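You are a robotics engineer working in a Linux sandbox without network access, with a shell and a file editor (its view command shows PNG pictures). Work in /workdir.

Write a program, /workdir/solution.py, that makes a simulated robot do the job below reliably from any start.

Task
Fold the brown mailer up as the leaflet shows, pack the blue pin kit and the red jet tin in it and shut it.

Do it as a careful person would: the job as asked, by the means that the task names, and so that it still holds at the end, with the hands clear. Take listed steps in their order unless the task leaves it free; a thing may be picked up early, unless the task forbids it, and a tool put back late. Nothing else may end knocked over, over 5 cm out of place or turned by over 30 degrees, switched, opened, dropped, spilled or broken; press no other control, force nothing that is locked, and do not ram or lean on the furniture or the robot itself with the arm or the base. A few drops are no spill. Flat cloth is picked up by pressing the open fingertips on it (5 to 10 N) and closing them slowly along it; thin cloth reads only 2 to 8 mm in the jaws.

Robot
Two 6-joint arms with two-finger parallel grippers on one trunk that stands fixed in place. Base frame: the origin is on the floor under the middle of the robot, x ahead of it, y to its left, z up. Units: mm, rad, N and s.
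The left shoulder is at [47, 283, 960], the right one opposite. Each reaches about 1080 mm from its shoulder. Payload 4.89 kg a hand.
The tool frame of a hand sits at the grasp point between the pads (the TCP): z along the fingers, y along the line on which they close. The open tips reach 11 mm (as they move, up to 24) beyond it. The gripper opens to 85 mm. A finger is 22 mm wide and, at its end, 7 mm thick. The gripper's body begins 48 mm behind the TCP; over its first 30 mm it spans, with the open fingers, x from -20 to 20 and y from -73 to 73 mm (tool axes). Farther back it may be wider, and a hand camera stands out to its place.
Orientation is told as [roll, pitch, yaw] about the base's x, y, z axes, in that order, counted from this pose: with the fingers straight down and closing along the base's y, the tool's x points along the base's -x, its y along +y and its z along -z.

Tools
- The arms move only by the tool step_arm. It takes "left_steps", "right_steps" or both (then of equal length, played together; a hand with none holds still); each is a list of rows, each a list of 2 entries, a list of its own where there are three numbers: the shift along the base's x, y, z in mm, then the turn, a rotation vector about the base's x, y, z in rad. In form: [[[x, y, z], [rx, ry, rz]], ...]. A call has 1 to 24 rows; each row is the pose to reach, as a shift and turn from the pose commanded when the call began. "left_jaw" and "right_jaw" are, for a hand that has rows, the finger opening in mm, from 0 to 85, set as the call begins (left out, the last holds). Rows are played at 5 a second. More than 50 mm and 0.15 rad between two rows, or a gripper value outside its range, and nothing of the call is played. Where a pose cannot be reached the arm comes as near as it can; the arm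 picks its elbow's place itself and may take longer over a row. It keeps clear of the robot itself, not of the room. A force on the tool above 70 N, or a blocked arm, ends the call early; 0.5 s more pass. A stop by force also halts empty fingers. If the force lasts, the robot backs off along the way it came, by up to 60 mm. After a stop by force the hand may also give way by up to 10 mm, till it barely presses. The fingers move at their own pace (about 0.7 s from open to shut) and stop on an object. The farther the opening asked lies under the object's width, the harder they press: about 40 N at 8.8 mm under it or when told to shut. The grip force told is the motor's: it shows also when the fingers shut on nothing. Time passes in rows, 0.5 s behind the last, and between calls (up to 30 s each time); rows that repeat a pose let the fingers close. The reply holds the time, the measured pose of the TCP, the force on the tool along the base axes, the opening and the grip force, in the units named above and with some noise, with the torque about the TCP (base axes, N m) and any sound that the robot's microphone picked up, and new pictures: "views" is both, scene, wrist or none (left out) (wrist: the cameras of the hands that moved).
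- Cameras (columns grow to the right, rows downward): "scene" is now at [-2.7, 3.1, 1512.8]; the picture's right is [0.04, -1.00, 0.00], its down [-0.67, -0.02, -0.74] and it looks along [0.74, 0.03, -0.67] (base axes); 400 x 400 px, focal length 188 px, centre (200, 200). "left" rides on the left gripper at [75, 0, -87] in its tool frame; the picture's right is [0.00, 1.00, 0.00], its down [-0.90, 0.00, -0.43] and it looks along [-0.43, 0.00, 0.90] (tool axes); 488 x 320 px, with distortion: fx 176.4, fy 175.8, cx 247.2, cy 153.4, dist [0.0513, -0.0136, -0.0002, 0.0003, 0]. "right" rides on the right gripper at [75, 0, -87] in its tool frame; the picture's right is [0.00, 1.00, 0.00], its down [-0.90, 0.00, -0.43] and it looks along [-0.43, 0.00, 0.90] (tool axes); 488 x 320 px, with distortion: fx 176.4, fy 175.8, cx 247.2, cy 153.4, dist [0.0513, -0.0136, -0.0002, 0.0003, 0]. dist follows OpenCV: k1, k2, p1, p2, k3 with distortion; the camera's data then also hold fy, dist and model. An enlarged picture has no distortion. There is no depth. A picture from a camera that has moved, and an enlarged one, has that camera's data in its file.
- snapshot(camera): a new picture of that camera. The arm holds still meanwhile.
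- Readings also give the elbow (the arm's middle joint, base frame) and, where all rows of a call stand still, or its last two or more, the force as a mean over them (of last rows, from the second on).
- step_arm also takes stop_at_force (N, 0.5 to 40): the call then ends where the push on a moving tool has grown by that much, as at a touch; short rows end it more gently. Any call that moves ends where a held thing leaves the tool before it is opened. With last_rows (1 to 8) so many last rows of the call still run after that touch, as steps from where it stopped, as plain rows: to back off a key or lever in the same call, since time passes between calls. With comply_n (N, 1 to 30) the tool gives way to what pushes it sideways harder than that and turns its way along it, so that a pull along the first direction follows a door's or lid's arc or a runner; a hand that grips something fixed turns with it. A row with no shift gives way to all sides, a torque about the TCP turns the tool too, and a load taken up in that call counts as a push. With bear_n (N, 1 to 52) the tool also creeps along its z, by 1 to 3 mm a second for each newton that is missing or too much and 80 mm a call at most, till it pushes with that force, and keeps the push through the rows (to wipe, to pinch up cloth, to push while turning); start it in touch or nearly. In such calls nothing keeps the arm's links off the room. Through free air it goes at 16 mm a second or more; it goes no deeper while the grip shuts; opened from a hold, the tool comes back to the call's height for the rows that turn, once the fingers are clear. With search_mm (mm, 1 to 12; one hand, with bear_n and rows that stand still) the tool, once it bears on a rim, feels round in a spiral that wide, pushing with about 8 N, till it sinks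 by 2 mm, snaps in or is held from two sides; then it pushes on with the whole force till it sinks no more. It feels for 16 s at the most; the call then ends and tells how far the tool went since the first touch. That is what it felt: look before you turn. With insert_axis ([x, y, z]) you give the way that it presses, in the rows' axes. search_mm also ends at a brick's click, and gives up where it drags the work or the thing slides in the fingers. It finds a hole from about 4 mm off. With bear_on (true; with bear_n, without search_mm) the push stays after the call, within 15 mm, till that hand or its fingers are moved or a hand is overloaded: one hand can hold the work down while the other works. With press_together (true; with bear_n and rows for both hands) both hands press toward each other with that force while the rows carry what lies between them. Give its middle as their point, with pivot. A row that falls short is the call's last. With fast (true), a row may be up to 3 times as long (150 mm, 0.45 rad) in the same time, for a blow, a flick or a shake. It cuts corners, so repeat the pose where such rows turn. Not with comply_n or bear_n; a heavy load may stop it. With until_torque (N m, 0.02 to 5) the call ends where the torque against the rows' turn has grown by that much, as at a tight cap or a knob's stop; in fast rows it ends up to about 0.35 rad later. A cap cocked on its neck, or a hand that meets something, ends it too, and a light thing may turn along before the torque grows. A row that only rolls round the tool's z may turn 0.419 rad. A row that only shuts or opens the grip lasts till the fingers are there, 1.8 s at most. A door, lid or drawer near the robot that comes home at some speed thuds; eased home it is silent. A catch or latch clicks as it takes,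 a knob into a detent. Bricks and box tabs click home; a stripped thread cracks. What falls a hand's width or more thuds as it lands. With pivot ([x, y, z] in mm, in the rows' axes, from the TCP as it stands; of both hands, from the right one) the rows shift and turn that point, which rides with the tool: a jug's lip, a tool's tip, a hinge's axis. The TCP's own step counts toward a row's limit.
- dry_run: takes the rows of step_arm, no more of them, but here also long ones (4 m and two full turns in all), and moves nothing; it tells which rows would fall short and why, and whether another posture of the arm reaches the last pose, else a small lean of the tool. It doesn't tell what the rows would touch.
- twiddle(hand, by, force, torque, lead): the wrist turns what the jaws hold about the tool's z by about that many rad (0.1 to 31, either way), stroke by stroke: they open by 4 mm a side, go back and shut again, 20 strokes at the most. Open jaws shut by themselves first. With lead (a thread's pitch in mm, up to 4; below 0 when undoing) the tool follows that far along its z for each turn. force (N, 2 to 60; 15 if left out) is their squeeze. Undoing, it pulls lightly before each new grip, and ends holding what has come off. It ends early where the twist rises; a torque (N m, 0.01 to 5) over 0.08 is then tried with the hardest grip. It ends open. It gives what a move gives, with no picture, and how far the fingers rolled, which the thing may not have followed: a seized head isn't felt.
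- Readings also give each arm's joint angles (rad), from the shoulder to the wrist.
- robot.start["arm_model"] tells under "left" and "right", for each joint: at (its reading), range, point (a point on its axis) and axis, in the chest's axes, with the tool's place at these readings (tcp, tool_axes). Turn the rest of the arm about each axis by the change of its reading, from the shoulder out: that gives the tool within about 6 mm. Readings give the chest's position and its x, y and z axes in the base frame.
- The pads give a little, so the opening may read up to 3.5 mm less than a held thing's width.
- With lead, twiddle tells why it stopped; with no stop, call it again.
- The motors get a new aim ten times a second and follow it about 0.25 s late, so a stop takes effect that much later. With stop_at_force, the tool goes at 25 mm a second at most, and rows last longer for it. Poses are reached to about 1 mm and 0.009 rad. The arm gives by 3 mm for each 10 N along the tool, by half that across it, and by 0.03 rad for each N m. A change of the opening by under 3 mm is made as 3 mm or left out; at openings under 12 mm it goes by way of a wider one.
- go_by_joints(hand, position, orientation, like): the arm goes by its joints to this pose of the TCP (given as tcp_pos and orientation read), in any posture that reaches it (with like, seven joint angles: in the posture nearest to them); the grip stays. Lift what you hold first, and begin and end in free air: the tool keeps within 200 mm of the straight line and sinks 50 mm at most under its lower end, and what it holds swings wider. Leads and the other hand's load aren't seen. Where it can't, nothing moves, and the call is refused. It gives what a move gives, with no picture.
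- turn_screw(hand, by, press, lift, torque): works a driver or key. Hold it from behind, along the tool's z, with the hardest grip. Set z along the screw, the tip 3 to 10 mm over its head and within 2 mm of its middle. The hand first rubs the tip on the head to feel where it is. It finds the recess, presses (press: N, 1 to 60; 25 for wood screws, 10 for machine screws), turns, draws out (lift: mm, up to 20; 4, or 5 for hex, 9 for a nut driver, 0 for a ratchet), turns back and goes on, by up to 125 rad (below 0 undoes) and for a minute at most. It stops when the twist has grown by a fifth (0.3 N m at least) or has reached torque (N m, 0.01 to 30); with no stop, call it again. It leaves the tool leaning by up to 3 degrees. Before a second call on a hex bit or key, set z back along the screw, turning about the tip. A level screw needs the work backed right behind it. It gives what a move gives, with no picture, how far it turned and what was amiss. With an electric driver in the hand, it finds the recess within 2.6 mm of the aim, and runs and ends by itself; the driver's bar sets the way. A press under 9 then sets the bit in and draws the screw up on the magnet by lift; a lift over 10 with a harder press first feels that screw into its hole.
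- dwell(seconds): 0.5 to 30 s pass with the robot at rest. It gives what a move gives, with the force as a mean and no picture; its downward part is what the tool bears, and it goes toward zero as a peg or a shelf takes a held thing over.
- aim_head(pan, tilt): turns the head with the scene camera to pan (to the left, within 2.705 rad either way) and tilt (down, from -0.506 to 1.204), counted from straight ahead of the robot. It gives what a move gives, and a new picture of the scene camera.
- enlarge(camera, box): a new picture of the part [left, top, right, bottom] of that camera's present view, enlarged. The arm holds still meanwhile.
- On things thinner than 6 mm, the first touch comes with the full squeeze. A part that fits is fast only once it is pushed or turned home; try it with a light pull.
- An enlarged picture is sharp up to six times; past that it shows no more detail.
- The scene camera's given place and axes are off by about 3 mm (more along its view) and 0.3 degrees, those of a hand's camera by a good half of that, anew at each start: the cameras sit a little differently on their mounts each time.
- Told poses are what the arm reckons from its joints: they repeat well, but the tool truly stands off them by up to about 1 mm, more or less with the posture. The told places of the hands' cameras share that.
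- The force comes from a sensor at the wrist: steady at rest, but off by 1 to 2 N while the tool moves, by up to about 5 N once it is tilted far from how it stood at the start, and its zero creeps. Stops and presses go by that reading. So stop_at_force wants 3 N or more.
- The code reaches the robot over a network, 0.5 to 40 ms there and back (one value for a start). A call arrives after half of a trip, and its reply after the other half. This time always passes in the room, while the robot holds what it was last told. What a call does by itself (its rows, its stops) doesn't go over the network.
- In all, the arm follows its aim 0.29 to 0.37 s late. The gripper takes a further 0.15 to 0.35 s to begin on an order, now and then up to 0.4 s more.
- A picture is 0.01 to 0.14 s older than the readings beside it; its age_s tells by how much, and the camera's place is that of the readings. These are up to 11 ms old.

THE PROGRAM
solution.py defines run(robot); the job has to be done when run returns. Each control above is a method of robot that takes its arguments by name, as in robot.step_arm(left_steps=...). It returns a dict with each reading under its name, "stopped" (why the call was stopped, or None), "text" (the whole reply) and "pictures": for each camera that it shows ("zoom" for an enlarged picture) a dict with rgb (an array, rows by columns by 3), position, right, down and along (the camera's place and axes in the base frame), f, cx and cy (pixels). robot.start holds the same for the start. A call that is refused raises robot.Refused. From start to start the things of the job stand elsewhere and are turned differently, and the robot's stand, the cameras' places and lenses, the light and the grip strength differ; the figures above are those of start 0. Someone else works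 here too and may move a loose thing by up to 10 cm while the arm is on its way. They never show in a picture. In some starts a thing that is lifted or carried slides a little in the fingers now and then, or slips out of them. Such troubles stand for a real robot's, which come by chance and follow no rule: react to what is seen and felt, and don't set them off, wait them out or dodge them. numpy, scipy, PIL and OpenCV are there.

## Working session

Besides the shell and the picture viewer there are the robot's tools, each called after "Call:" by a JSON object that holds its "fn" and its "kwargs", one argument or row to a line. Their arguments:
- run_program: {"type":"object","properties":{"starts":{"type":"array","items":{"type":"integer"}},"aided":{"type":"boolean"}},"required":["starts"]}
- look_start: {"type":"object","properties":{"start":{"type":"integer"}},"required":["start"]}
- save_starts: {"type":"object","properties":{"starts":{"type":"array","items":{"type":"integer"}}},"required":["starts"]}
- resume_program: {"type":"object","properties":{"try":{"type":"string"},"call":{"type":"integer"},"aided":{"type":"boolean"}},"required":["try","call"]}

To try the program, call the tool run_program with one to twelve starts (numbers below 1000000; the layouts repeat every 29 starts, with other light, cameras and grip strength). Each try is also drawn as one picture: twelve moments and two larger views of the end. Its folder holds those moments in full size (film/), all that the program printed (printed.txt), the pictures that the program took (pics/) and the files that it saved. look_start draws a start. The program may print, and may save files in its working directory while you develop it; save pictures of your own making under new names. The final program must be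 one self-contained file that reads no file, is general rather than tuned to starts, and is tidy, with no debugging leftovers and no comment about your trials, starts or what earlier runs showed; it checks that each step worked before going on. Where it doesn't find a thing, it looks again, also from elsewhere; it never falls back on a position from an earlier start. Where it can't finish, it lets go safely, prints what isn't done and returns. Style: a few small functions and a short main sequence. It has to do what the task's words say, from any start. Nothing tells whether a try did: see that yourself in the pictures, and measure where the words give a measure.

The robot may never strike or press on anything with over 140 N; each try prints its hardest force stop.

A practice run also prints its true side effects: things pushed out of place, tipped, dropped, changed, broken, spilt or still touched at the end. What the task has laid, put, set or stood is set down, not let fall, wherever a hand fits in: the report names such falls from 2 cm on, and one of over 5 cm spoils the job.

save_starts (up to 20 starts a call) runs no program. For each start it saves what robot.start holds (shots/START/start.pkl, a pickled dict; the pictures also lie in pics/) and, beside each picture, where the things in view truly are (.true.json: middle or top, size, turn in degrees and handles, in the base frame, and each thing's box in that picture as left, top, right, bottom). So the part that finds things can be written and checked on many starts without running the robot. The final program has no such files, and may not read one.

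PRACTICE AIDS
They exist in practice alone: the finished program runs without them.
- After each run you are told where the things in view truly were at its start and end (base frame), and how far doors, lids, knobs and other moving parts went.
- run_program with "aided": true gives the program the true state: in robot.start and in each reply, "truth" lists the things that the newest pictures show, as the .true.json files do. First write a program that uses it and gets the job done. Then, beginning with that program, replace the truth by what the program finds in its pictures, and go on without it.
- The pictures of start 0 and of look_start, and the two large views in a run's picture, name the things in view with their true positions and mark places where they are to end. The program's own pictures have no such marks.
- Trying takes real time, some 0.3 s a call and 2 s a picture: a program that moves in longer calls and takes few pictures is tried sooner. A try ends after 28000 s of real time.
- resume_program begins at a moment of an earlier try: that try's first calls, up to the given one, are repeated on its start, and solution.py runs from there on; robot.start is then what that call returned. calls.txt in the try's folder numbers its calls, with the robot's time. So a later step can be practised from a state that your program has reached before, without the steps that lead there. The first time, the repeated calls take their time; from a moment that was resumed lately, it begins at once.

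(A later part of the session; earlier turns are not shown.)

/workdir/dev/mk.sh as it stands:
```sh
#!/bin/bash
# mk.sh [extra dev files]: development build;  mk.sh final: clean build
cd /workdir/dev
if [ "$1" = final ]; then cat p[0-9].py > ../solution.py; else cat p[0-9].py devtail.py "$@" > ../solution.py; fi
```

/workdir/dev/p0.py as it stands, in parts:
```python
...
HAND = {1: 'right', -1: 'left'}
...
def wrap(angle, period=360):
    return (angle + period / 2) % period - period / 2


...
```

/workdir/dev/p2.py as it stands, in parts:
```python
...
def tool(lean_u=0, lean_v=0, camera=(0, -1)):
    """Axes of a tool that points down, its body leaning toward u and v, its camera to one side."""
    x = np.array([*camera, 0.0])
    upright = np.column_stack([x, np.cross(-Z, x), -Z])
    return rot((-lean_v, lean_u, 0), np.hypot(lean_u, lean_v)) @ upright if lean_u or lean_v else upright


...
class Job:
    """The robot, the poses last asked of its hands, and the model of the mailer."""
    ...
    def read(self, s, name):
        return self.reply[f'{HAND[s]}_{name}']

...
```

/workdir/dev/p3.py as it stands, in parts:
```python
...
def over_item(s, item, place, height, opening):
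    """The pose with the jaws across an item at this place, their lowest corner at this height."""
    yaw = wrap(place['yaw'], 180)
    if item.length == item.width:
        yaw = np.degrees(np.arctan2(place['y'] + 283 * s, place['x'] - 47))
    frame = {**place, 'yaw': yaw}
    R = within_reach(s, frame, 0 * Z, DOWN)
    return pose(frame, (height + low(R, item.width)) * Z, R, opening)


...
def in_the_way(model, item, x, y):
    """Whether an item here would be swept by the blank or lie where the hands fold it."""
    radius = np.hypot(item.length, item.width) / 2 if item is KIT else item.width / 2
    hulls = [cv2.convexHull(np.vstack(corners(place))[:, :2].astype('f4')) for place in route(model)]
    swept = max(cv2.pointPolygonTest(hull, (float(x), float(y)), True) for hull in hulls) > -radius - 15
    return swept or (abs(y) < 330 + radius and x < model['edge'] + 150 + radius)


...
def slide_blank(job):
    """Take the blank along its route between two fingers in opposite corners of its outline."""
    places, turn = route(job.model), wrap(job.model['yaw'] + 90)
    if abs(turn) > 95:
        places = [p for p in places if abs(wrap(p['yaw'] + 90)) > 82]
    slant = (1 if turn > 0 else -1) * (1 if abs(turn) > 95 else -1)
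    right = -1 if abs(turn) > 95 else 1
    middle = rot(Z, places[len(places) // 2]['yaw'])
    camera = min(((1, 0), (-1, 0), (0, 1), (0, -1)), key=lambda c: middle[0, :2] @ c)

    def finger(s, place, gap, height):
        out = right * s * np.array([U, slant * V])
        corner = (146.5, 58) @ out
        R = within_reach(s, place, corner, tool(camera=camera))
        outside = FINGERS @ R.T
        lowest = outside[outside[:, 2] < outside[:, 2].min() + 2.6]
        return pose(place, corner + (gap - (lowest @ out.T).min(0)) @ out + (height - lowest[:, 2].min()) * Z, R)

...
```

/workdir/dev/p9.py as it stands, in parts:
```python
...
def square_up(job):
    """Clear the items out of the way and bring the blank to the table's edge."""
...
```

```bash
cd /workdir/dev; python3 - <<'P'
s=open('p3.py').read()
s=s.replace("    yaw = wrap(place['yaw'], 180)\n","    yaw = wrap(place['yaw'] - 30 * s, 180) + 30 * s\n")
s=s.replace("""    return swept or (abs(y) < 330 + radius and x < model['edge'] + 150 + radius)""","""    return swept or any(abs(y) < wide + radius and x < model['edge'] + deep + radius
                        for wide, deep in ((365, 110), (255, 350)))""")
s=s.replace("""    camera = min(((1, 0), (-1, 0), (0, 1), (0, -1)), key=lambda c: middle[0, :2] @ c)
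""","""    camera = {s: min(((1, 0), (-1, 0), (0, 1), (0, -1)), key=lambda c: (1, 0.7 * s) @ middle[:2, :2] @ c) for s in HAND}
""").replace("tool(camera=camera))","tool(camera=camera[s]))")
open('p3.py','w').write(s)
P
cat > d1.py <<'P'
def dev_run(robot):
    job = Job(robot); square_up(job)
P
./mk.sh d1.py; (python3 mock2.py 9 14 4 6 26 > /tmp/m1.txt 2>&1 & python3 mock2.py 19 27 22 13 23 > /tmp/m2.txt 2>&1; wait); cat /tmp/m1.txt /tmp/m2.txt | cut -c1-170
```

```text
9 calls 45 time 50 124 
14 calls 65 time 91 164 
4 calls 48 time 48 122 
6 calls 48 time 45 119 
26 calls 48 time 50 124 
19 calls 65 time 85 159 
27 calls 55 time 70 144 
22 calls 49 time 49 122 
13 calls 48 time 46 119 
23 calls 47 time 44 117 
```

Call:
{"fn": "run_program", "kwargs": {
  "starts": [19,14,9,27,0,13],
  "aided": true
}}

```text
start 19: the program crashed; ended at 3 s after 1 calls; force stops 0; side effects: none; picture: runs/029_start19/film.png
truly, at the start (base frame, mm): brown mailer middle [796.0, 5.0, 741.0], turned 173.0 degrees; blue pin kit middle [754.0, 302.0, 749.0], turned 115.0 degrees; brown mailer inside top [795.0, 1.0, 743.0], turned 173.0 degrees; red jet tin middle [881.0, -303.0, 749.0], turned -121.0 degrees; brown mailer right front ear middle [688.0, 106.0, 741.0], turned to -0.0 degrees (shut 90.0, open 0.0); brown mailer front wall middle [807.0, 92.0, 741.0], turned to 0.0 degrees (shut 90.0, open 0.0); brown mailer right wall top middle [632.0, 26.0, 741.0], turned to -0.0 degrees (shut 90.0, open 0.0); brown mailer right outer wall middle [667.0, 22.0, 741.0], turned to -0.0 degrees (shut 90.0, open 0.0); brown mailer right inner wall middle [598.0, 31.0, 741.0], turned to -0.0 degrees (shut 90.0, open 0.0); brown mailer right lid wing middle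 [664.0, -154.0, 741.0], turned to 0.0 degrees (shut 90.0, open 0.0); brown mailer tuck flap middle [762.0, -250.0, 741.0], turned to -0.0 degrees (shut 90.0, open 0.0); brown mailer left front ear middle [926.0, 75.0, 741.0], turned to -0.0 degrees (shut 90.0, open 0.0); brown mailer right back ear middle [666.0, -66.0, 741.0], turned to 0.0 degrees (shut 90.0, open 0.0); brown mailer lid middle [773.0, -168.0, 741.0], turned to -0.0 degrees (shut 90.0, open 0.0); brown mailer back wall middle [784.0, -83.0, 741.0], turned to -0.0 degrees (shut 90.0, open 0.0); brown mailer left outer wall middle [925.0, -12.0, 741.0], turned to -0.0 degrees (shut 90.0, open 0.0)
truly, at the end (base frame, mm): brown mailer middle [796.0, 5.0, 741.0], turned 173.0 degrees; blue pin kit middle [754.0, 302.0, 749.0], turned 115.0 degrees; brown mailer inside top [795.0, 1.0, 743.0], turned 173.0 degrees; red jet tin middle [881.0, -303.0, 749.0], turned -121.0 degrees; brown mailer tuck flap middle [762.0, -250.0, 741.0], turned to -0.0 degrees (shut 90.0, open 0.0); brown mailer lid middle [773.0, -168.0, 741.0], turned to -0.0 degrees (shut 90.0, open 0.0); brown mailer right lid wing middle [664.0, -154.0, 741.0], turned to 0.0 degrees (shut 90.0, open 0.0); brown mailer left lid wing middle [882.0, -183.0, 741.0], turned to 0.0 degrees (shut 90.0, open 0.0); brown mailer right front ear middle [688.0, 106.0, 741.0], turned to -0.0 degrees (shut 90.0, open 0.0); brown mailer front wall middle [807.0, 92.0, 741.0], turned to 0.0 degrees (shut 90.0, open 0.0); brown mailer back wall middle [784.0, -83.0, 741.0], turned to -0.0 degrees (shut 90.0, open 0.0); brown mailer right back ear middle [666.0, -66.0, 741.0], turned to 0.0 degrees (shut 90.0, open 0.0); brown mailer left back ear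 middle [903.0, -97.0, 741.0], turned to 0.0 degrees (shut 90.0, open 0.0); brown mailer left front ear middle [926.0, 75.0, 741.0], turned to -0.0 degrees (shut 90.0, open 0.0); brown mailer right outer wall middle [667.0, 22.0, 741.0], turned to -0.0 degrees (shut 90.0, open 0.0); brown mailer right wall top middle [632.0, 26.0, 741.0], turned to -0.0 degrees (shut 90.0, open 0.0)
truly, parts that move: brown mailer right front ear turns from 90 (shut) to 0 (open) degrees: -0 at the start, -0 to -0 on the way, -0 at the end; brown mailer front wall turns from 90 (shut) to 0 (open) degrees: 0 at the start, 0 to 0 on the way, 0 at the end; brown mailer right wall top turns from 90 (shut) to 0 (open) degrees: -0 at the start, -0 to -0 on the way, -0 at the end; brown mailer right outer wall turns from 90 (shut) to 0 (open) degrees: -0 at the start, -0 to -0 on the way, -0 at the end; brown mailer right inner wall turns from 90 (shut) to 0 (open) degrees: -0 at the start, -0 to -0 on the way, -0 at the end; brown mailer right lid wing turns from 90 (shut) to 0 (open) degrees: 0 at the start, 0 to 0 on the way, 0 at the end; brown mailer tuck flap turns from 90 (shut) to 0 (open) degrees: -0 at the start, -0 to -0 on the way, -0 at the end; brown mailer left front ear turns from 90 (shut) to 0 (open) degrees: -0 at the start, -0 to -0 on the way, -0 at the end
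Traceback (most recent call last):
  File "solution.py", line 977, in run
    try: (globals().get('dev_run') or real_run)(SPY)
         ~~~~~~~~~~~~~~~~~~~~~~~~~~~~~~~~~~~~~~^^^^^
  File "solution.py", line 980, in dev_run
    job = Job(robot); square_up(job)
                      ~~~~~~~~~^^^^^
  File "solution.py", line 858, in square_up
    stand_back(job)
    ~~~~~~~~~~^^^^^
  File "solution.py", line 401, in stand_back
    job.move({s: [pose(frame, (215 * s, 20, height), tool(30 * s, 0, (s, 0)))] for s in HAND},
    ~~~~~~~~^^^^^^^^^^^^^^^^^^^^^^^^^^^^^^^^^^^^^^^^^^^^^^^^^^^^^^^^^^^^^^^^^^^^^^^^^^^^^^^^^^
  File "solution.py", line 348, in move
    stopped = self.play({s: poses[first:first + 24] for s, poses in rows.items()}, jaws or {}, **options)
  File "solution.py", line 332, in play
    self.reply = self.robot.step_arm(**options)
                 ~~~~~~~~~~~~~~~~~~~^^^^^^^^^^^
  File "solution.py", line 950, in call
    log(s.n, '%.0f' % r['t'], '<'.join(tags[:2]), *out, *extra)
    ~~~^^^^^^^^^^^^^^^^^^^^^^^^^^^^^^^^^^^^^^^^^^^^^^^^^^^^^^^^
  File "solution.py", line 924, in log
    def log(*a): print(' '.join(map(str, a)).replace(', ', ','), file=LOG, flush=True)
                 ~~~~~^^^^^^^^^^^^^^^^^^^^^^^^^^^^^^^^^^^^^^^^^^^^^^^^^^^^^^^^^^^^^^^^
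TypeError: print() got an unexpected keyword argument 'file'

During handling of the above exception, another exception occurred:

Traceback (most recent call last):
  File "solution.py", line 978, in run
    finally: log('END', 'real %.0f s' % (time.time() - SPY.t0), SPY.job.model.get('edge'))
             ~~~^^^^^^^^^^^^^^^^^^^^^^^^^^^^^^^^^^^^^^^^^^^^^^^^^^^^^^^^^^^^^^^^^^^^^^^^^^
  File "solution.py", line 924, in log
    def log(*a): print(' '.join(map(str, a)).replace(', ', ','), file=LOG, flush=True)
                 ~~~~~^^^^^^^^^^^^^^^^^^^^^^^^^^^^^^^^^^^^^^^^^^^^^^^^^^^^^^^^^^^^^^^^
TypeError: print() got an unexpected keyword argument 'file'

start 14: the program crashed; ended at 3 s after 1 calls; force stops 0; side effects: none; picture: runs/029_start14/film.png
truly, at the start (base frame, mm): brown mailer middle [758.0, -50.0, 741.0], turned 19.0 degrees; blue pin kit middle [865.0, 235.0, 749.0], turned 177.0 degrees; brown mailer inside top [756.0, -46.0, 743.0], turned 19.0 degrees; red jet tin middle [662.0, -319.0, 749.0], turned 126.0 degrees; brown mailer left lid wing middle [597.0, 80.0, 741.0], turned to 0.0 degrees (shut 90.0, open 0.0); brown mailer tuck flap middle [675.0, 193.0, 741.0], turned to -0.0 degrees (shut 90.0, open 0.0); brown mailer lid middle [701.0, 115.0, 741.0], turned to -0.0 degrees (shut 90.0, open 0.0); brown mailer left back ear middle [616.0, -7.0, 741.0], turned to 0.0 degrees (shut 90.0, open 0.0); brown mailer left front ear middle [672.0, -171.0, 741.0], turned to -0.0 degrees (shut 90.0, open 0.0); brown mailer back wall middle [729.0, 33.0, 741.0], turned to -0.0 degrees (shut 90.0, open 0.0); brown mailer right lid wing middle [806.0, 151.0, 741.0], turned to 0.0 degrees (shut 90.0, open 0.0); brown mailer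 left wall top middle [602.0, -103.0, 741.0], turned to -0.0 degrees (shut 90.0, open 0.0); brown mailer left inner wall middle [569.0, -114.0, 741.0], turned to -0.0 degrees (shut 90.0, open 0.0); brown mailer front wall middle [786.0, -133.0, 741.0], turned to 0.0 degrees (shut 90.0, open 0.0); brown mailer left outer wall middle [635.0, -92.0, 741.0], turned to -0.0 degrees (shut 90.0, open 0.0); brown mailer right back ear middle [843.0, 71.0, 741.0], turned to 0.0 degrees (shut 90.0, open 0.0)
truly, at the end (base frame, mm): brown mailer middle [758.0, -50.0, 741.0], turned 19.0 degrees; blue pin kit middle [865.0, 235.0, 749.0], turned 177.0 degrees; brown mailer inside top [756.0, -46.0, 743.0], turned 19.0 degrees; red jet tin middle [662.0, -319.0, 749.0], turned 126.0 degrees; brown mailer right lid wing middle [806.0, 151.0, 741.0], turned to 0.0 degrees (shut 90.0, open 0.0); brown mailer tuck flap middle [675.0, 193.0, 741.0], turned to -0.0 degrees (shut 90.0, open 0.0); brown mailer front wall middle [786.0, -133.0, 741.0], turned to 0.0 degrees (shut 90.0, open 0.0); brown mailer left front ear middle [672.0, -171.0, 741.0], turned to -0.0 degrees (shut 90.0, open 0.0); brown mailer lid middle [701.0, 115.0, 741.0], turned to -0.0 degrees (shut 90.0, open 0.0); brown mailer right back ear middle [843.0, 71.0, 741.0], turned to 0.0 degrees (shut 90.0, open 0.0); brown mailer left outer wall middle [635.0, -92.0, 741.0], turned to -0.0 degrees (shut 90.0, open 0.0); brown mailer right front ear middle [899.0, -93.0, 741.0], turned to -0.0 degrees (shut 90.0, open 0.0); brown mailer back wall middle [729.0, 33.0, 741.0], turned to -0.0 degrees (shut 90.0, open 0.0); brown mailer left wall top middle [602.0, -103.0, 741.0], turned to -0.0 degrees (shut 90.0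, open 0.0); brown mailer left lid wing middle [597.0, 80.0, 741.0], turned to 0.0 degrees (shut 90.0, open 0.0); brown mailer left inner wall middle [569.0, -114.0, 741.0], turned to -0.0 degrees (shut 90.0, open 0.0)
truly, parts that move: brown mailer left lid wing turns from 90 (shut) to 0 (open) degrees: 0 at the start, 0 to 0 on the way, 0 at the end; brown mailer tuck flap turns from 90 (shut) to 0 (open) degrees: -0 at the start, -0 to -0 on the way, -0 at the end; brown mailer lid turns from 90 (shut) to 0 (open) degrees: -0 at the start, -0 to -0 on the way, -0 at the end; brown mailer left back ear turns from 90 (shut) to 0 (open) degrees: 0 at the start, 0 to 0 on the way, 0 at the end; brown mailer left front ear turns from 90 (shut) to 0 (open) degrees: -0 at the start, -0 to -0 on the way, -0 at the end; brown mailer back wall turns from 90 (shut) to 0 (open) degrees: -0 at the start, -0 to -0 on the way, -0 at the end; brown mailer right lid wing turns from 90 (shut) to 0 (open) degrees: 0 at the start, 0 to 0 on the way, 0 at the end; brown mailer left wall top turns from 90 (shut) to 0 (open) degrees: -0 at the start, -0 to -0 on the way, -0 at the end
Traceback (most recent call last):
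  File "solution.py", line 977, in run
    try: (globals().get('dev_run') or real_run)(SPY)
         ~~~~~~~~~~~~~~~~~~~~~~~~~~~~~~~~~~~~~~^^^^^
  File "solution.py", line 980, in dev_run
    job = Job(robot); square_up(job)
                      ~~~~~~~~~^^^^^
  File "solution.py", line 858, in square_up
    stand_back(job)
    ~~~~~~~~~~^^^^^
  File "solution.py", line 401, in stand_back
    job.move({s: [pose(frame, (215 * s, 20, height), tool(30 * s, 0, (s, 0)))] for s in HAND},
    ~~~~~~~~^^^^^^^^^^^^^^^^^^^^^^^^^^^^^^^^^^^^^^^^^^^^^^^^^^^^^^^^^^^^^^^^^^^^^^^^^^^^^^^^^^
  File "solution.py", line 348, in move
    stopped = self.play({s: poses[first:first + 24] for s, poses in rows.items()}, jaws or {}, **options)
  File "solution.py", line 332, in play
    self.reply = self.robot.step_arm(**options)
                 ~~~~~~~~~~~~~~~~~~~^^^^^^^^^^^
  File "solution.py", line 950, in call
    log(s.n, '%.0f' % r['t'], '<'.join(tags[:2]), *out, *extra)
    ~~~^^^^^^^^^^^^^^^^^^^^^^^^^^^^^^^^^^^^^^^^^^^^^^^^^^^^^^^^
  File "solution.py", line 924, in log
    def log(*a): print(' '.join(map(str, a)).replace(', ', ','), file=LOG, flush=True)
                 ~~~~~^^^^^^^^^^^^^^^^^^^^^^^^^^^^^^^^^^^^^^^^^^^^^^^^^^^^^^^^^^^^^^^^
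TypeError: print() got an unexpected keyword argument 'file'

During handling of the above exception, another exception occurred:

Traceback (most recent call last):
  File "solution.py", line 978, in run
    finally: log('END', 'real %.0f s' % (time.time() - SPY.t0), SPY.job.model.get('edge'))
             ~~~^^^^^^^^^^^^^^^^^^^^^^^^^^^^^^^^^^^^^^^^^^^^^^^^^^^^^^^^^^^^^^^^^^^^^^^^^^
  File "solution.py", line 924, in log
    def log(*a): print(' '.join(map(str, a)).replace(', ', ','), file=LOG, flush=True)
                 ~~~~~^^^^^^^^^^^^^^^^^^^^^^^^^^^^^^^^^^^^^^^^^^^^^^^^^^^^^^^^^^^^^^^^
TypeError: print() got an unexpected keyword argument 'file'

start 9: the program crashed; ended at 3 s after 1 calls; force stops 0; side effects: none; picture: runs/029_start9/film.png
truly, at the start (base frame, mm): brown mailer middle [786.0, -105.0, 741.0], turned 35.0 degrees; blue pin kit middle [706.0, 372.0, 749.0], turned -109.0 degrees; brown mailer inside top [784.0, -102.0, 743.0], turned 35.0 degrees; red jet tin middle [807.0, -410.0, 749.0], turned -154.0 degrees; brown mailer left inner wall middle [623.0, -220.0, 741.0], turned to 0.0 degrees (shut 90.0, open 0.0); brown mailer left wall top middle [651.0, -200.0, 741.0], turned to 0.0 degrees (shut 90.0, open 0.0); brown mailer tuck flap middle [638.0, 105.0, 741.0], turned to -0.0 degrees (shut 90.0, open 0.0); brown mailer left outer wall middle [680.0, -180.0, 741.0], turned to -0.0 degrees (shut 90.0, open 0.0); brown mailer left front ear middle [738.0, -245.0, 741.0], turned to -0.0 degrees (shut 90.0, open 0.0); brown mailer left back ear middle [638.0, -104.0, 741.0], turned to 0.0 degrees (shut 90.0, open 0.0); brown mailer lid middle [685.0, 37.0, 741.0], turned to -0.0 degrees (shut 90.0, open 0.0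); brown mailer right lid wing middle [775.0, 101.0, 741.0], turned to 0.0 degrees (shut 90.0, open 0.0); brown mailer left lid wing middle [595.0, -26.0, 741.0], turned to 0.0 degrees (shut 90.0, open 0.0)
truly, at the end (base frame, mm): brown mailer middle [786.0, -105.0, 741.0], turned 35.0 degrees; blue pin kit middle [706.0, 372.0, 749.0], turned -109.0 degrees; brown mailer inside top [784.0, -102.0, 743.0], turned 35.0 degrees; red jet tin middle [807.0, -410.0, 749.0], turned -154.0 degrees; brown mailer left front ear middle [738.0, -245.0, 741.0], turned to -0.0 degrees (shut 90.0, open 0.0); brown mailer front wall middle [837.0, -177.0, 741.0], turned to 0.0 degrees (shut 90.0, open 0.0); brown mailer left outer wall middle [680.0, -180.0, 741.0], turned to -0.0 degrees (shut 90.0, open 0.0); brown mailer left wall top middle [651.0, -200.0, 741.0], turned to 0.0 degrees (shut 90.0, open 0.0); brown mailer right lid wing middle [775.0, 101.0, 741.0], turned to 0.0 degrees (shut 90.0, open 0.0); brown mailer left inner wall middle [623.0, -220.0, 741.0], turned to 0.0 degrees (shut 90.0, open 0.0); brown mailer tuck flap middle [638.0, 105.0, 741.0], turned to -0.0 degrees (shut 90.0, open 0.0); brown mailer left back ear middle [638.0, -104.0, 741.0], turned to 0.0 degrees (shut 90.0, open 0.0); brown mailer back wall middle [735.0, -33.0, 741.0], turned to -0.0 degrees (shut 90.0, open 0.0); brown mailer lid middle [685.0, 37.0, 741.0], turned to -0.0 degrees (shut 90.0, open 0.0); brown mailer right back ear middle [834.0, 35.0, 741.0], turned to 0.0 degrees (shut 90.0, open 0.0); brown mailer right front ear middle [934.0, -107.0, 741.0], turned to -0.0 degrees (shut 90.0, open 0.0)
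truly, parts that move: brown mailer left inner wall turns from 90 (shut) to 0 (open) degrees: 0 at the start, 0 to 0 on the way, 0 at the end; brown mailer left wall top turns from 90 (shut) to 0 (open) degrees: 0 at the start, 0 to 0 on the way, 0 at the end; brown mailer tuck flap turns from 90 (shut) to 0 (open) degrees: -0 at the start, -0 to -0 on the way, -0 at the end; brown mailer left outer wall turns from 90 (shut) to 0 (open) degrees: -0 at the start, -0 to -0 on the way, -0 at the end; brown mailer left front ear turns from 90 (shut) to 0 (open) degrees: -0 at the start, -0 to -0 on the way, -0 at the end; brown mailer left back ear turns from 90 (shut) to 0 (open) degrees: 0 at the start, 0 to 0 on the way, 0 at the end; brown mailer lid turns from 90 (shut) to 0 (open) degrees: -0 at the start, -0 to -0 on the way, -0 at the end; brown mailer right lid wing turns from 90 (shut) to 0 (open) degrees: 0 at the start, 0 to 0 on the way, 0 at the end
Traceback (most recent call last):
  File "solution.py", line 977, in run
    try: (globals().get('dev_run') or real_run)(SPY)
         ~~~~~~~~~~~~~~~~~~~~~~~~~~~~~~~~~~~~~~^^^^^
  File "solution.py", line 980, in dev_run
    job = Job(robot); square_up(job)
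                      ~~~~~~~~~^^^^^
  File "solution.py", line 858, in square_up
    stand_back(job)
    ~~~~~~~~~~^^^^^
  File "solution.py", line 401, in stand_back
    job.move({s: [pose(frame, (215 * s, 20, height), tool(30 * s, 0, (s, 0)))] for s in HAND},
    ~~~~~~~~^^^^^^^^^^^^^^^^^^^^^^^^^^^^^^^^^^^^^^^^^^^^^^^^^^^^^^^^^^^^^^^^^^^^^^^^^^^^^^^^^^
  File "solution.py", line 348, in move
    stopped = self.play({s: poses[first:first + 24] for s, poses in rows.items()}, jaws or {}, **options)
  File "solution.py", line 332, in play
    self.reply = self.robot.step_arm(**options)
                 ~~~~~~~~~~~~~~~~~~~^^^^^^^^^^^
  File "solution.py", line 950, in call
    log(s.n, '%.0f' % r['t'], '<'.join(tags[:2]), *out, *extra)
    ~~~^^^^^^^^^^^^^^^^^^^^^^^^^^^^^^^^^^^^^^^^^^^^^^^^^^^^^^^^
  File "solution.py", line 924, in log
    def log(*a): print(' '.join(map(str, a)).replace(', ', ','), file=LOG, flush=True)
                 ~~~~~^^^^^^^^^^^^^^^^^^^^^^^^^^^^^^^^^^^^^^^^^^^^^^^^^^^^^^^^^^^^^^^^
TypeError: print() got an unexpected keyword argument 'file'

During handling of the above exception, another exception occurred:

Traceback (most recent call last):
  File "solution.py", line 978, in run
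    finally: log('END', 'real %.0f s' % (time.time() - SPY.t0), SPY.job.model.get('edge'))
             ~~~^^^^^^^^^^^^^^^^^^^^^^^^^^^^^^^^^^^^^^^^^^^^^^^^^^^^^^^^^^^^^^^^^^^^^^^^^^
  File "solution.py", line 924, in log
    def log(*a): print(' '.join(map(str, a)).replace(', ', ','), file=LOG, flush=True)
                 ~~~~~^^^^^^^^^^^^^^^^^^^^^^^^^^^^^^^^^^^^^^^^^^^^^^^^^^^^^^^^^^^^^^^^
TypeError: print() got an unexpected keyword argument 'file'

start 27: the program crashed; ended at 3 s after 1 calls; force stops 0; side effects: none; picture: runs/029_start27/film.png
truly, at the start (base frame, mm): brown mailer middle [768.0, 122.0, 741.0], turned 34.0 degrees; blue pin kit middle [908.0, 498.0, 749.0], turned 80.0 degrees; brown mailer inside top [766.0, 126.0, 743.0], turned 34.0 degrees; red jet tin middle [835.0, -149.0, 749.0], turned 106.0 degrees; brown mailer tuck flap middle [624.0, 335.0, 741.0], turned to -0.0 degrees (shut 90.0, open 0.0); brown mailer lid middle [671.0, 267.0, 741.0], turned to -0.0 degrees (shut 90.0, open 0.0); brown mailer right lid wing middle [762.0, 329.0, 741.0], turned to 0.0 degrees (shut 90.0, open 0.0); brown mailer left front ear middle [718.0, -17.0, 741.0], turned to -0.0 degrees (shut 90.0, open 0.0); brown mailer left lid wing middle [579.0, 205.0, 741.0], turned to 0.0 degrees (shut 90.0, open 0.0); brown mailer back wall middle [719.0, 195.0, 741.0], turned to -0.0 degrees (shut 90.0, open 0.0); brown mailer left inner wall middle [604.0, 11.0, 741.0], turned to -0.0 degrees (shut 90.0, open 0.0); brown mailer right back ear middle [819.0, 261.0, 741.0], turned to 0.0 degrees (shut 90.0, open 0.0); brown mailer left wall top middle [632.0, 30.0, 741.0], turned to -0.0 degrees (shut 90.0, open 0.0); brown mailer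 left outer wall middle [661.0, 50.0, 741.0], turned to -0.0 degrees (shut 90.0, open 0.0); brown mailer left back ear middle [621.0, 127.0, 741.0], turned to 0.0 degrees (shut 90.0, open 0.0); brown mailer front wall middle [818.0, 50.0, 741.0], turned to 0.0 degrees (shut 90.0, open 0.0)
truly, at the end (base frame, mm): brown mailer middle [768.0, 122.0, 741.0], turned 34.0 degrees; blue pin kit middle [908.0, 498.0, 749.0], turned 80.0 degrees; brown mailer inside top [766.0, 126.0, 743.0], turned 34.0 degrees; red jet tin middle [835.0, -149.0, 749.0], turned 106.0 degrees; brown mailer back wall middle [719.0, 195.0, 741.0], turned to -0.0 degrees (shut 90.0, open 0.0); brown mailer right back ear middle [819.0, 261.0, 741.0], turned to 0.0 degrees (shut 90.0, open 0.0); brown mailer lid middle [671.0, 267.0, 741.0], turned to -0.0 degrees (shut 90.0, open 0.0); brown mailer right lid wing middle [762.0, 329.0, 741.0], turned to 0.0 degrees (shut 90.0, open 0.0); brown mailer right outer wall middle [876.0, 195.0, 741.0], turned to -0.0 degrees (shut 90.0, open 0.0); brown mailer right wall top middle [905.0, 215.0, 741.0], turned to 0.0 degrees (shut 90.0, open 0.0); brown mailer left back ear middle [621.0, 127.0, 741.0], turned to 0.0 degrees (shut 90.0, open 0.0); brown mailer tuck flap middle [624.0, 335.0, 741.0], turned to -0.0 degrees (shut 90.0, open 0.0); brown mailer right inner wall middle [933.0, 234.0, 741.0], turned to 0.0 degrees (shut 90.0, open 0.0); brown mailer left lid wing middle [579.0, 205.0, 741.0], turned to 0.0 degrees (shut 90.0, open 0.0); brown mailer front wall middle [818.0, 50.0, 741.0], turned to 0.0 degrees (shut 90.0, open 0.0); brown mailer right front ear middle [916.0, 118.0, 741.0], turned to -0.0 degrees (shut 90.0, open 0.0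)
truly, parts that move: brown mailer tuck flap turns from 90 (shut) to 0 (open) degrees: -0 at the start, -0 to -0 on the way, -0 at the end; brown mailer lid turns from 90 (shut) to 0 (open) degrees: -0 at the start, -0 to -0 on the way, -0 at the end; brown mailer right lid wing turns from 90 (shut) to 0 (open) degrees: 0 at the start, 0 to 0 on the way, 0 at the end; brown mailer left front ear turns from 90 (shut) to 0 (open) degrees: -0 at the start, -0 to -0 on the way, -0 at the end; brown mailer left lid wing turns from 90 (shut) to 0 (open) degrees: 0 at the start, 0 to 0 on the way, 0 at the end; brown mailer back wall turns from 90 (shut) to 0 (open) degrees: -0 at the start, -0 to -0 on the way, -0 at the end; brown mailer left inner wall turns from 90 (shut) to 0 (open) degrees: -0 at the start, -0 to -0 on the way, -0 at the end; brown mailer right back ear turns from 90 (shut) to 0 (open) degrees: 0 at the start, 0 to 0 on the way, 0 at the end
Traceback (most recent call last):
  File "solution.py", line 977, in run
    try: (globals().get('dev_run') or real_run)(SPY)
         ~~~~~~~~~~~~~~~~~~~~~~~~~~~~~~~~~~~~~~^^^^^
  File "solution.py", line 980, in dev_run
    job = Job(robot); square_up(job)
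                      ~~~~~~~~~^^^^^
  File "solution.py", line 858, in square_up
    stand_back(job)
    ~~~~~~~~~~^^^^^
  File "solution.py", line 401, in stand_back
    job.move({s: [pose(frame, (215 * s, 20, height), tool(30 * s, 0, (s, 0)))] for s in HAND},
    ~~~~~~~~^^^^^^^^^^^^^^^^^^^^^^^^^^^^^^^^^^^^^^^^^^^^^^^^^^^^^^^^^^^^^^^^^^^^^^^^^^^^^^^^^^
  File "solution.py", line 348, in move
    stopped = self.play({s: poses[first:first + 24] for s, poses in rows.items()}, jaws or {}, **options)
  File "solution.py", line 332, in play
    self.reply = self.robot.step_arm(**options)
                 ~~~~~~~~~~~~~~~~~~~^^^^^^^^^^^
  File "solution.py", line 950, in call
    log(s.n, '%.0f' % r['t'], '<'.join(tags[:2]), *out, *extra)
    ~~~^^^^^^^^^^^^^^^^^^^^^^^^^^^^^^^^^^^^^^^^^^^^^^^^^^^^^^^^
  File "solution.py", line 924, in log
    def log(*a): print(' '.join(map(str, a)).replace(', ', ','), file=LOG, flush=True)
                 ~~~~~^^^^^^^^^^^^^^^^^^^^^^^^^^^^^^^^^^^^^^^^^^^^^^^^^^^^^^^^^^^^^^^^
TypeError: print() got an unexpected keyword argument 'file'

During handling of the above exception, another exception occurred:

Traceback (most recent call last):
  File "solution.py", line 978, in run
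    finally: log('END', 'real %.0f s' % (time.time() - SPY.t0), SPY.job.model.get('edge'))
             ~~~^^^^^^^^^^^^^^^^^^^^^^^^^^^^^^^^^^^^^^^^^^^^^^^^^^^^^^^^^^^^^^^^^^^^^^^^^^
  File "solution.py", line 924, in log
    def log(*a): print(' '.join(map(str, a)).replace(', ', ','), file=LOG, flush=True)
                 ~~~~~^^^^^^^^^^^^^^^^^^^^^^^^^^^^^^^^^^^^^^^^^^^^^^^^^^^^^^^^^^^^^^^^
TypeError: print() got an unexpected keyword argument 'file'

start 0: the program crashed; ended at 3 s after 1 calls; force stops 0; side effects: none; picture: runs/029_start0/film.png
truly, at the start (base frame, mm): brown mailer middle [769.0, 41.0, 741.0], turned -103.0 degrees; blue pin kit middle [820.0, 391.0, 749.0], turned 141.0 degrees; brown mailer inside top [773.0, 40.0, 743.0], turned -103.0 degrees; red jet tin middle [825.0, -355.0, 749.0], turned -41.0 degrees; brown mailer right inner wall middle [723.0, -153.0, 741.0], turned to 0.0 degrees (shut 90.0, open 0.0); brown mailer right front ear middle [657.0, -56.0, 741.0], turned to -0.0 degrees (shut 90.0, open 0.0); brown mailer left front ear middle [712.0, 178.0, 741.0], turned to -0.0 degrees (shut 90.0, open 0.0); brown mailer right wall top middle [731.0, -119.0, 741.0], turned to 0.0 degrees (shut 90.0, open 0.0); brown mailer right outer wall middle [739.0, -86.0, 741.0], turned to -0.0 degrees (shut 90.0, open 0.0); brown mailer front wall middle [684.0, 61.0, 741.0], turned to 0.0 degrees (shut 90.0, open 0.0); brown mailer left wall top middle [807.0, 201.0, 741.0], turned to 0.0 degrees (shut 90.0, open 0.0); brown mailer left outer wall middle [799.0, 168.0, 741.0], turned to -0.0 degrees (shut 90.0, open 0.0); brown mailer left inner wall middle [815.0, 235.0, 741.0], turned to 0.0 degrees (shut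 90.0, open 0.0); brown mailer right back ear middle [826.0, -96.0, 741.0], turned to 0.0 degrees (shut 90.0, open 0.0); brown mailer left back ear middle [881.0, 138.0, 741.0], turned to 0.0 degrees (shut 90.0, open 0.0); brown mailer back wall middle [855.0, 21.0, 741.0], turned to -0.0 degrees (shut 90.0, open 0.0)
truly, at the end (base frame, mm): brown mailer middle [769.0, 41.0, 741.0], turned -103.0 degrees; blue pin kit middle [820.0, 391.0, 749.0], turned 141.0 degrees; brown mailer inside top [773.0, 40.0, 743.0], turned -103.0 degrees; red jet tin middle [825.0, -355.0, 749.0], turned -41.0 degrees; brown mailer left wall top middle [807.0, 201.0, 741.0], turned to 0.0 degrees (shut 90.0, open 0.0); brown mailer left inner wall middle [815.0, 235.0, 741.0], turned to 0.0 degrees (shut 90.0, open 0.0); brown mailer left front ear middle [712.0, 178.0, 741.0], turned to -0.0 degrees (shut 90.0, open 0.0); brown mailer left outer wall middle [799.0, 168.0, 741.0], turned to -0.0 degrees (shut 90.0, open 0.0); brown mailer right inner wall middle [723.0, -153.0, 741.0], turned to 0.0 degrees (shut 90.0, open 0.0); brown mailer right wall top middle [731.0, -119.0, 741.0], turned to 0.0 degrees (shut 90.0, open 0.0); brown mailer right outer wall middle [739.0, -86.0, 741.0], turned to -0.0 degrees (shut 90.0, open 0.0); brown mailer right back ear middle [826.0, -96.0, 741.0], turned to 0.0 degrees (shut 90.0, open 0.0); brown mailer left back ear middle [881.0, 138.0, 741.0], turned to 0.0 degrees (shut 90.0, open 0.0); brown mailer front wall middle [684.0, 61.0, 741.0], turned to 0.0 degrees (shut 90.0, open 0.0); brown mailer right lid wing middle [914.0, -106.0, 741.0], turned to 0.0 degrees (shut 90.0, open 0.0); brown mailer right front ear middle [657.0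, -56.0, 741.0], turned to -0.0 degrees (shut 90.0, open 0.0)
truly, parts that move: brown mailer right inner wall turns from 90 (shut) to 0 (open) degrees: 0 at the start, 0 to 0 on the way, 0 at the end; brown mailer right front ear turns from 90 (shut) to 0 (open) degrees: -0 at the start, -0 to -0 on the way, -0 at the end; brown mailer left front ear turns from 90 (shut) to 0 (open) degrees: -0 at the start, -0 to -0 on the way, -0 at the end; brown mailer right wall top turns from 90 (shut) to 0 (open) degrees: 0 at the start, 0 to 0 on the way, 0 at the end; brown mailer right outer wall turns from 90 (shut) to 0 (open) degrees: -0 at the start, -0 to -0 on the way, -0 at the end; brown mailer front wall turns from 90 (shut) to 0 (open) degrees: 0 at the start, 0 to 0 on the way, 0 at the end; brown mailer left wall top turns from 90 (shut) to 0 (open) degrees: 0 at the start, 0 to 0 on the way, 0 at the end; brown mailer left outer wall turns from 90 (shut) to 0 (open) degrees: -0 at the start, -0 to -0 on the way, -0 at the end
Traceback (most recent call last):
  File "solution.py", line 977, in run
    try: (globals().get('dev_run') or real_run)(SPY)
         ~~~~~~~~~~~~~~~~~~~~~~~~~~~~~~~~~~~~~~^^^^^
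  File "solution.py", line 980, in dev_run
    job = Job(robot); square_up(job)
                      ~~~~~~~~~^^^^^
  File "solution.py", line 858, in square_up
    stand_back(job)
    ~~~~~~~~~~^^^^^
  File "solution.py", line 401, in stand_back
    job.move({s: [pose(frame, (215 * s, 20, height), tool(30 * s, 0, (s, 0)))] for s in HAND},
    ~~~~~~~~^^^^^^^^^^^^^^^^^^^^^^^^^^^^^^^^^^^^^^^^^^^^^^^^^^^^^^^^^^^^^^^^^^^^^^^^^^^^^^^^^^
  File "solution.py", line 348, in move
    stopped = self.play({s: poses[first:first + 24] for s, poses in rows.items()}, jaws or {}, **options)
  File "solution.py", line 332, in play
    self.reply = self.robot.step_arm(**options)
                 ~~~~~~~~~~~~~~~~~~~^^^^^^^^^^^
  File "solution.py", line 950, in call
    log(s.n, '%.0f' % r['t'], '<'.join(tags[:2]), *out, *extra)
    ~~~^^^^^^^^^^^^^^^^^^^^^^^^^^^^^^^^^^^^^^^^^^^^^^^^^^^^^^^^
  File "solution.py", line 924, in log
    def log(*a): print(' '.join(map(str, a)).replace(', ', ','), file=LOG, flush=True)
                 ~~~~~^^^^^^^^^^^^^^^^^^^^^^^^^^^^^^^^^^^^^^^^^^^^^^^^^^^^^^^^^^^^^^^^
TypeError: print() got an unexpected keyword argument 'file'

During handling of the above exception, another exception occurred:

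Traceback (most recent call last):
  File "solution.py", line 978, in run
    finally: log('END', 'real %.0f s' % (time.time() - SPY.t0), SPY.job.model.get('edge'))
             ~~~^^^^^^^^^^^^^^^^^^^^^^^^^^^^^^^^^^^^^^^^^^^^^^^^^^^^^^^^^^^^^^^^^^^^^^^^^^
  File "solution.py", line 924, in log
    def log(*a): print(' '.join(map(str, a)).replace(', ', ','), file=LOG, flush=True)
                 ~~~~~^^^^^^^^^^^^^^^^^^^^^^^^^^^^^^^^^^^^^^^^^^^^^^^^^^^^^^^^^^^^^^^^
TypeError: print() got an unexpected keyword argument 'file'

start 13: the program crashed; ended at 3 s after 1 calls; force stops 0; side effects: none; picture: runs/029_start13/film.png
truly, at the start (base frame, mm): brown mailer middle [774.0, -65.0, 741.0], turned -33.0 degrees; blue pin kit middle [731.0, 213.0, 749.0], turned 99.0 degrees; brown mailer inside top [776.0, -62.0, 743.0], turned -33.0 degrees; red jet tin middle [807.0, -281.0, 749.0], turned -38.0 degrees; brown mailer left inner wall middle [608.0, 44.0, 741.0], turned to 0.0 degrees (shut 90.0, open 0.0); brown mailer left wall top middle [636.0, 26.0, 741.0], turned to -0.0 degrees (shut 90.0, open 0.0); brown mailer left outer wall middle [665.0, 6.0, 741.0], turned to -0.0 degrees (shut 90.0, open 0.0); brown mailer left back ear middle [721.0, 73.0, 741.0], turned to 0.0 degrees (shut 90.0, open 0.0); brown mailer left front ear middle [626.0, -72.0, 741.0], turned to -0.0 degrees (shut 90.0, open 0.0); brown mailer front wall middle [726.0, -138.0, 741.0], turned to 0.0 degrees (shut 90.0, open 0.0); brown mailer left lid wing middle [778.0, 142.0, 741.0], turned to 0.0 degrees (shut 90.0, open 0.0); brown mailer right front ear middle [826.0, -203.0, 741.0], turned to -0.0 degrees (shut 90.0, open 0.0); brown mailer back wall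 middle [822.0, 9.0, 741.0], turned to -0.0 degrees (shut 90.0, open 0.0)
truly, at the end (base frame, mm): brown mailer middle [774.0, -65.0, 741.0], turned -33.0 degrees; blue pin kit middle [731.0, 213.0, 749.0], turned 99.0 degrees; brown mailer inside top [776.0, -62.0, 743.0], turned -33.0 degrees; red jet tin middle [807.0, -281.0, 749.0], turned -38.0 degrees; brown mailer right front ear middle [826.0, -203.0, 741.0], turned to -0.0 degrees (shut 90.0, open 0.0); brown mailer left lid wing middle [778.0, 142.0, 741.0], turned to 0.0 degrees (shut 90.0, open 0.0); brown mailer front wall middle [726.0, -138.0, 741.0], turned to 0.0 degrees (shut 90.0, open 0.0); brown mailer right outer wall middle [882.0, -137.0, 741.0], turned to -0.0 degrees (shut 90.0, open 0.0); brown mailer left back ear middle [721.0, 73.0, 741.0], turned to 0.0 degrees (shut 90.0, open 0.0); brown mailer right wall top middle [912.0, -156.0, 741.0], turned to 0.0 degrees (shut 90.0, open 0.0); brown mailer tuck flap middle [915.0, 150.0, 741.0], turned to -0.0 degrees (shut 90.0, open 0.0); brown mailer lid middle [870.0, 81.0, 741.0], turned to -0.0 degrees (shut 90.0, open 0.0); brown mailer right inner wall middle [940.0, -175.0, 741.0], turned to 0.0 degrees (shut 90.0, open 0.0); brown mailer left front ear middle [626.0, -72.0, 741.0], turned to -0.0 degrees (shut 90.0, open 0.0); brown mailer back wall middle [822.0, 9.0, 741.0], turned to -0.0 degrees (shut 90.0, open 0.0); brown mailer right back ear middle [922.0, -59.0, 741.0], turned to 0.0 degrees (shut 90.0, open 0.0)
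truly, parts that move: brown mailer left inner wall turns from 90 (shut) to 0 (open) degrees: 0 at the start, 0 to 0 on the way, 0 at the end; brown mailer left wall top turns from 90 (shut) to 0 (open) degrees: -0 at the start, -0 to -0 on the way, -0 at the end; brown mailer left outer wall turns from 90 (shut) to 0 (open) degrees: -0 at the start, -0 to -0 on the way, -0 at the end; brown mailer left back ear turns from 90 (shut) to 0 (open) degrees: 0 at the start, 0 to 0 on the way, 0 at the end; brown mailer left front ear turns from 90 (shut) to 0 (open) degrees: -0 at the start, -0 to -0 on the way, -0 at the end; brown mailer front wall turns from 90 (shut) to 0 (open) degrees: 0 at the start, 0 to 0 on the way, 0 at the end; brown mailer left lid wing turns from 90 (shut) to 0 (open) degrees: 0 at the start, 0 to 0 on the way, 0 at the end; brown mailer right front ear turns from 90 (shut) to 0 (open) degrees: -0 at the start, -0 to -0 on the way, -0 at the end
Traceback (most recent call last):
  File "solution.py", line 977, in run
    try: (globals().get('dev_run') or real_run)(SPY)
         ~~~~~~~~~~~~~~~~~~~~~~~~~~~~~~~~~~~~~~^^^^^
  File "solution.py", line 980, in dev_run
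    job = Job(robot); square_up(job)
                      ~~~~~~~~~^^^^^
  File "solution.py", line 858, in square_up
    stand_back(job)
    ~~~~~~~~~~^^^^^
  File "solution.py", line 401, in stand_back
    job.move({s: [pose(frame, (215 * s, 20, height), tool(30 * s, 0, (s, 0)))] for s in HAND},
    ~~~~~~~~^^^^^^^^^^^^^^^^^^^^^^^^^^^^^^^^^^^^^^^^^^^^^^^^^^^^^^^^^^^^^^^^^^^^^^^^^^^^^^^^^^
  File "solution.py", line 348, in move
    stopped = self.play({s: poses[first:first + 24] for s, poses in rows.items()}, jaws or {}, **options)
  File "solution.py", line 332, in play
    self.reply = self.robot.step_arm(**options)
                 ~~~~~~~~~~~~~~~~~~~^^^^^^^^^^^
  File "solution.py", line 950, in call
    log(s.n, '%.0f' % r['t'], '<'.join(tags[:2]), *out, *extra)
    ~~~^^^^^^^^^^^^^^^^^^^^^^^^^^^^^^^^^^^^^^^^^^^^^^^^^^^^^^^^
  File "solution.py", line 924, in log
    def log(*a): print(' '.join(map(str, a)).replace(', ', ','), file=LOG, flush=True)
                 ~~~~~^^^^^^^^^^^^^^^^^^^^^^^^^^^^^^^^^^^^^^^^^^^^^^^^^^^^^^^^^^^^^^^^
TypeError: print() got an unexpected keyword argument 'file'

During handling of the above exception, another exception occurred:

Traceback (most recent call last):
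  File "solution.py", line 978, in run
    finally: log('END', 'real %.0f s' % (time.time() - SPY.t0), SPY.job.model.get('edge'))
             ~~~^^^^^^^^^^^^^^^^^^^^^^^^^^^^^^^^^^^^^^^^^^^^^^^^^^^^^^^^^^^^^^^^^^^^^^^^^^
  File "solution.py", line 924, in log
    def log(*a): print(' '.join(map(str, a)).replace(', ', ','), file=LOG, flush=True)
                 ~~~~~^^^^^^^^^^^^^^^^^^^^^^^^^^^^^^^^^^^^^^^^^^^^^^^^^^^^^^^^^^^^^^^^
TypeError: print() got an unexpected keyword argument 'file'
```

```bash
cd /workdir; for r in $(ls -d runs/* | tail -6); do echo == $r; grep -E "LOOK|MOVED|PRINT|END|find" $r/log.txt | cut -c1-130; done
```

```text
== runs/029_start0
== runs/029_start13
== runs/029_start14
== runs/029_start19
== runs/029_start27
== runs/029_start9
```

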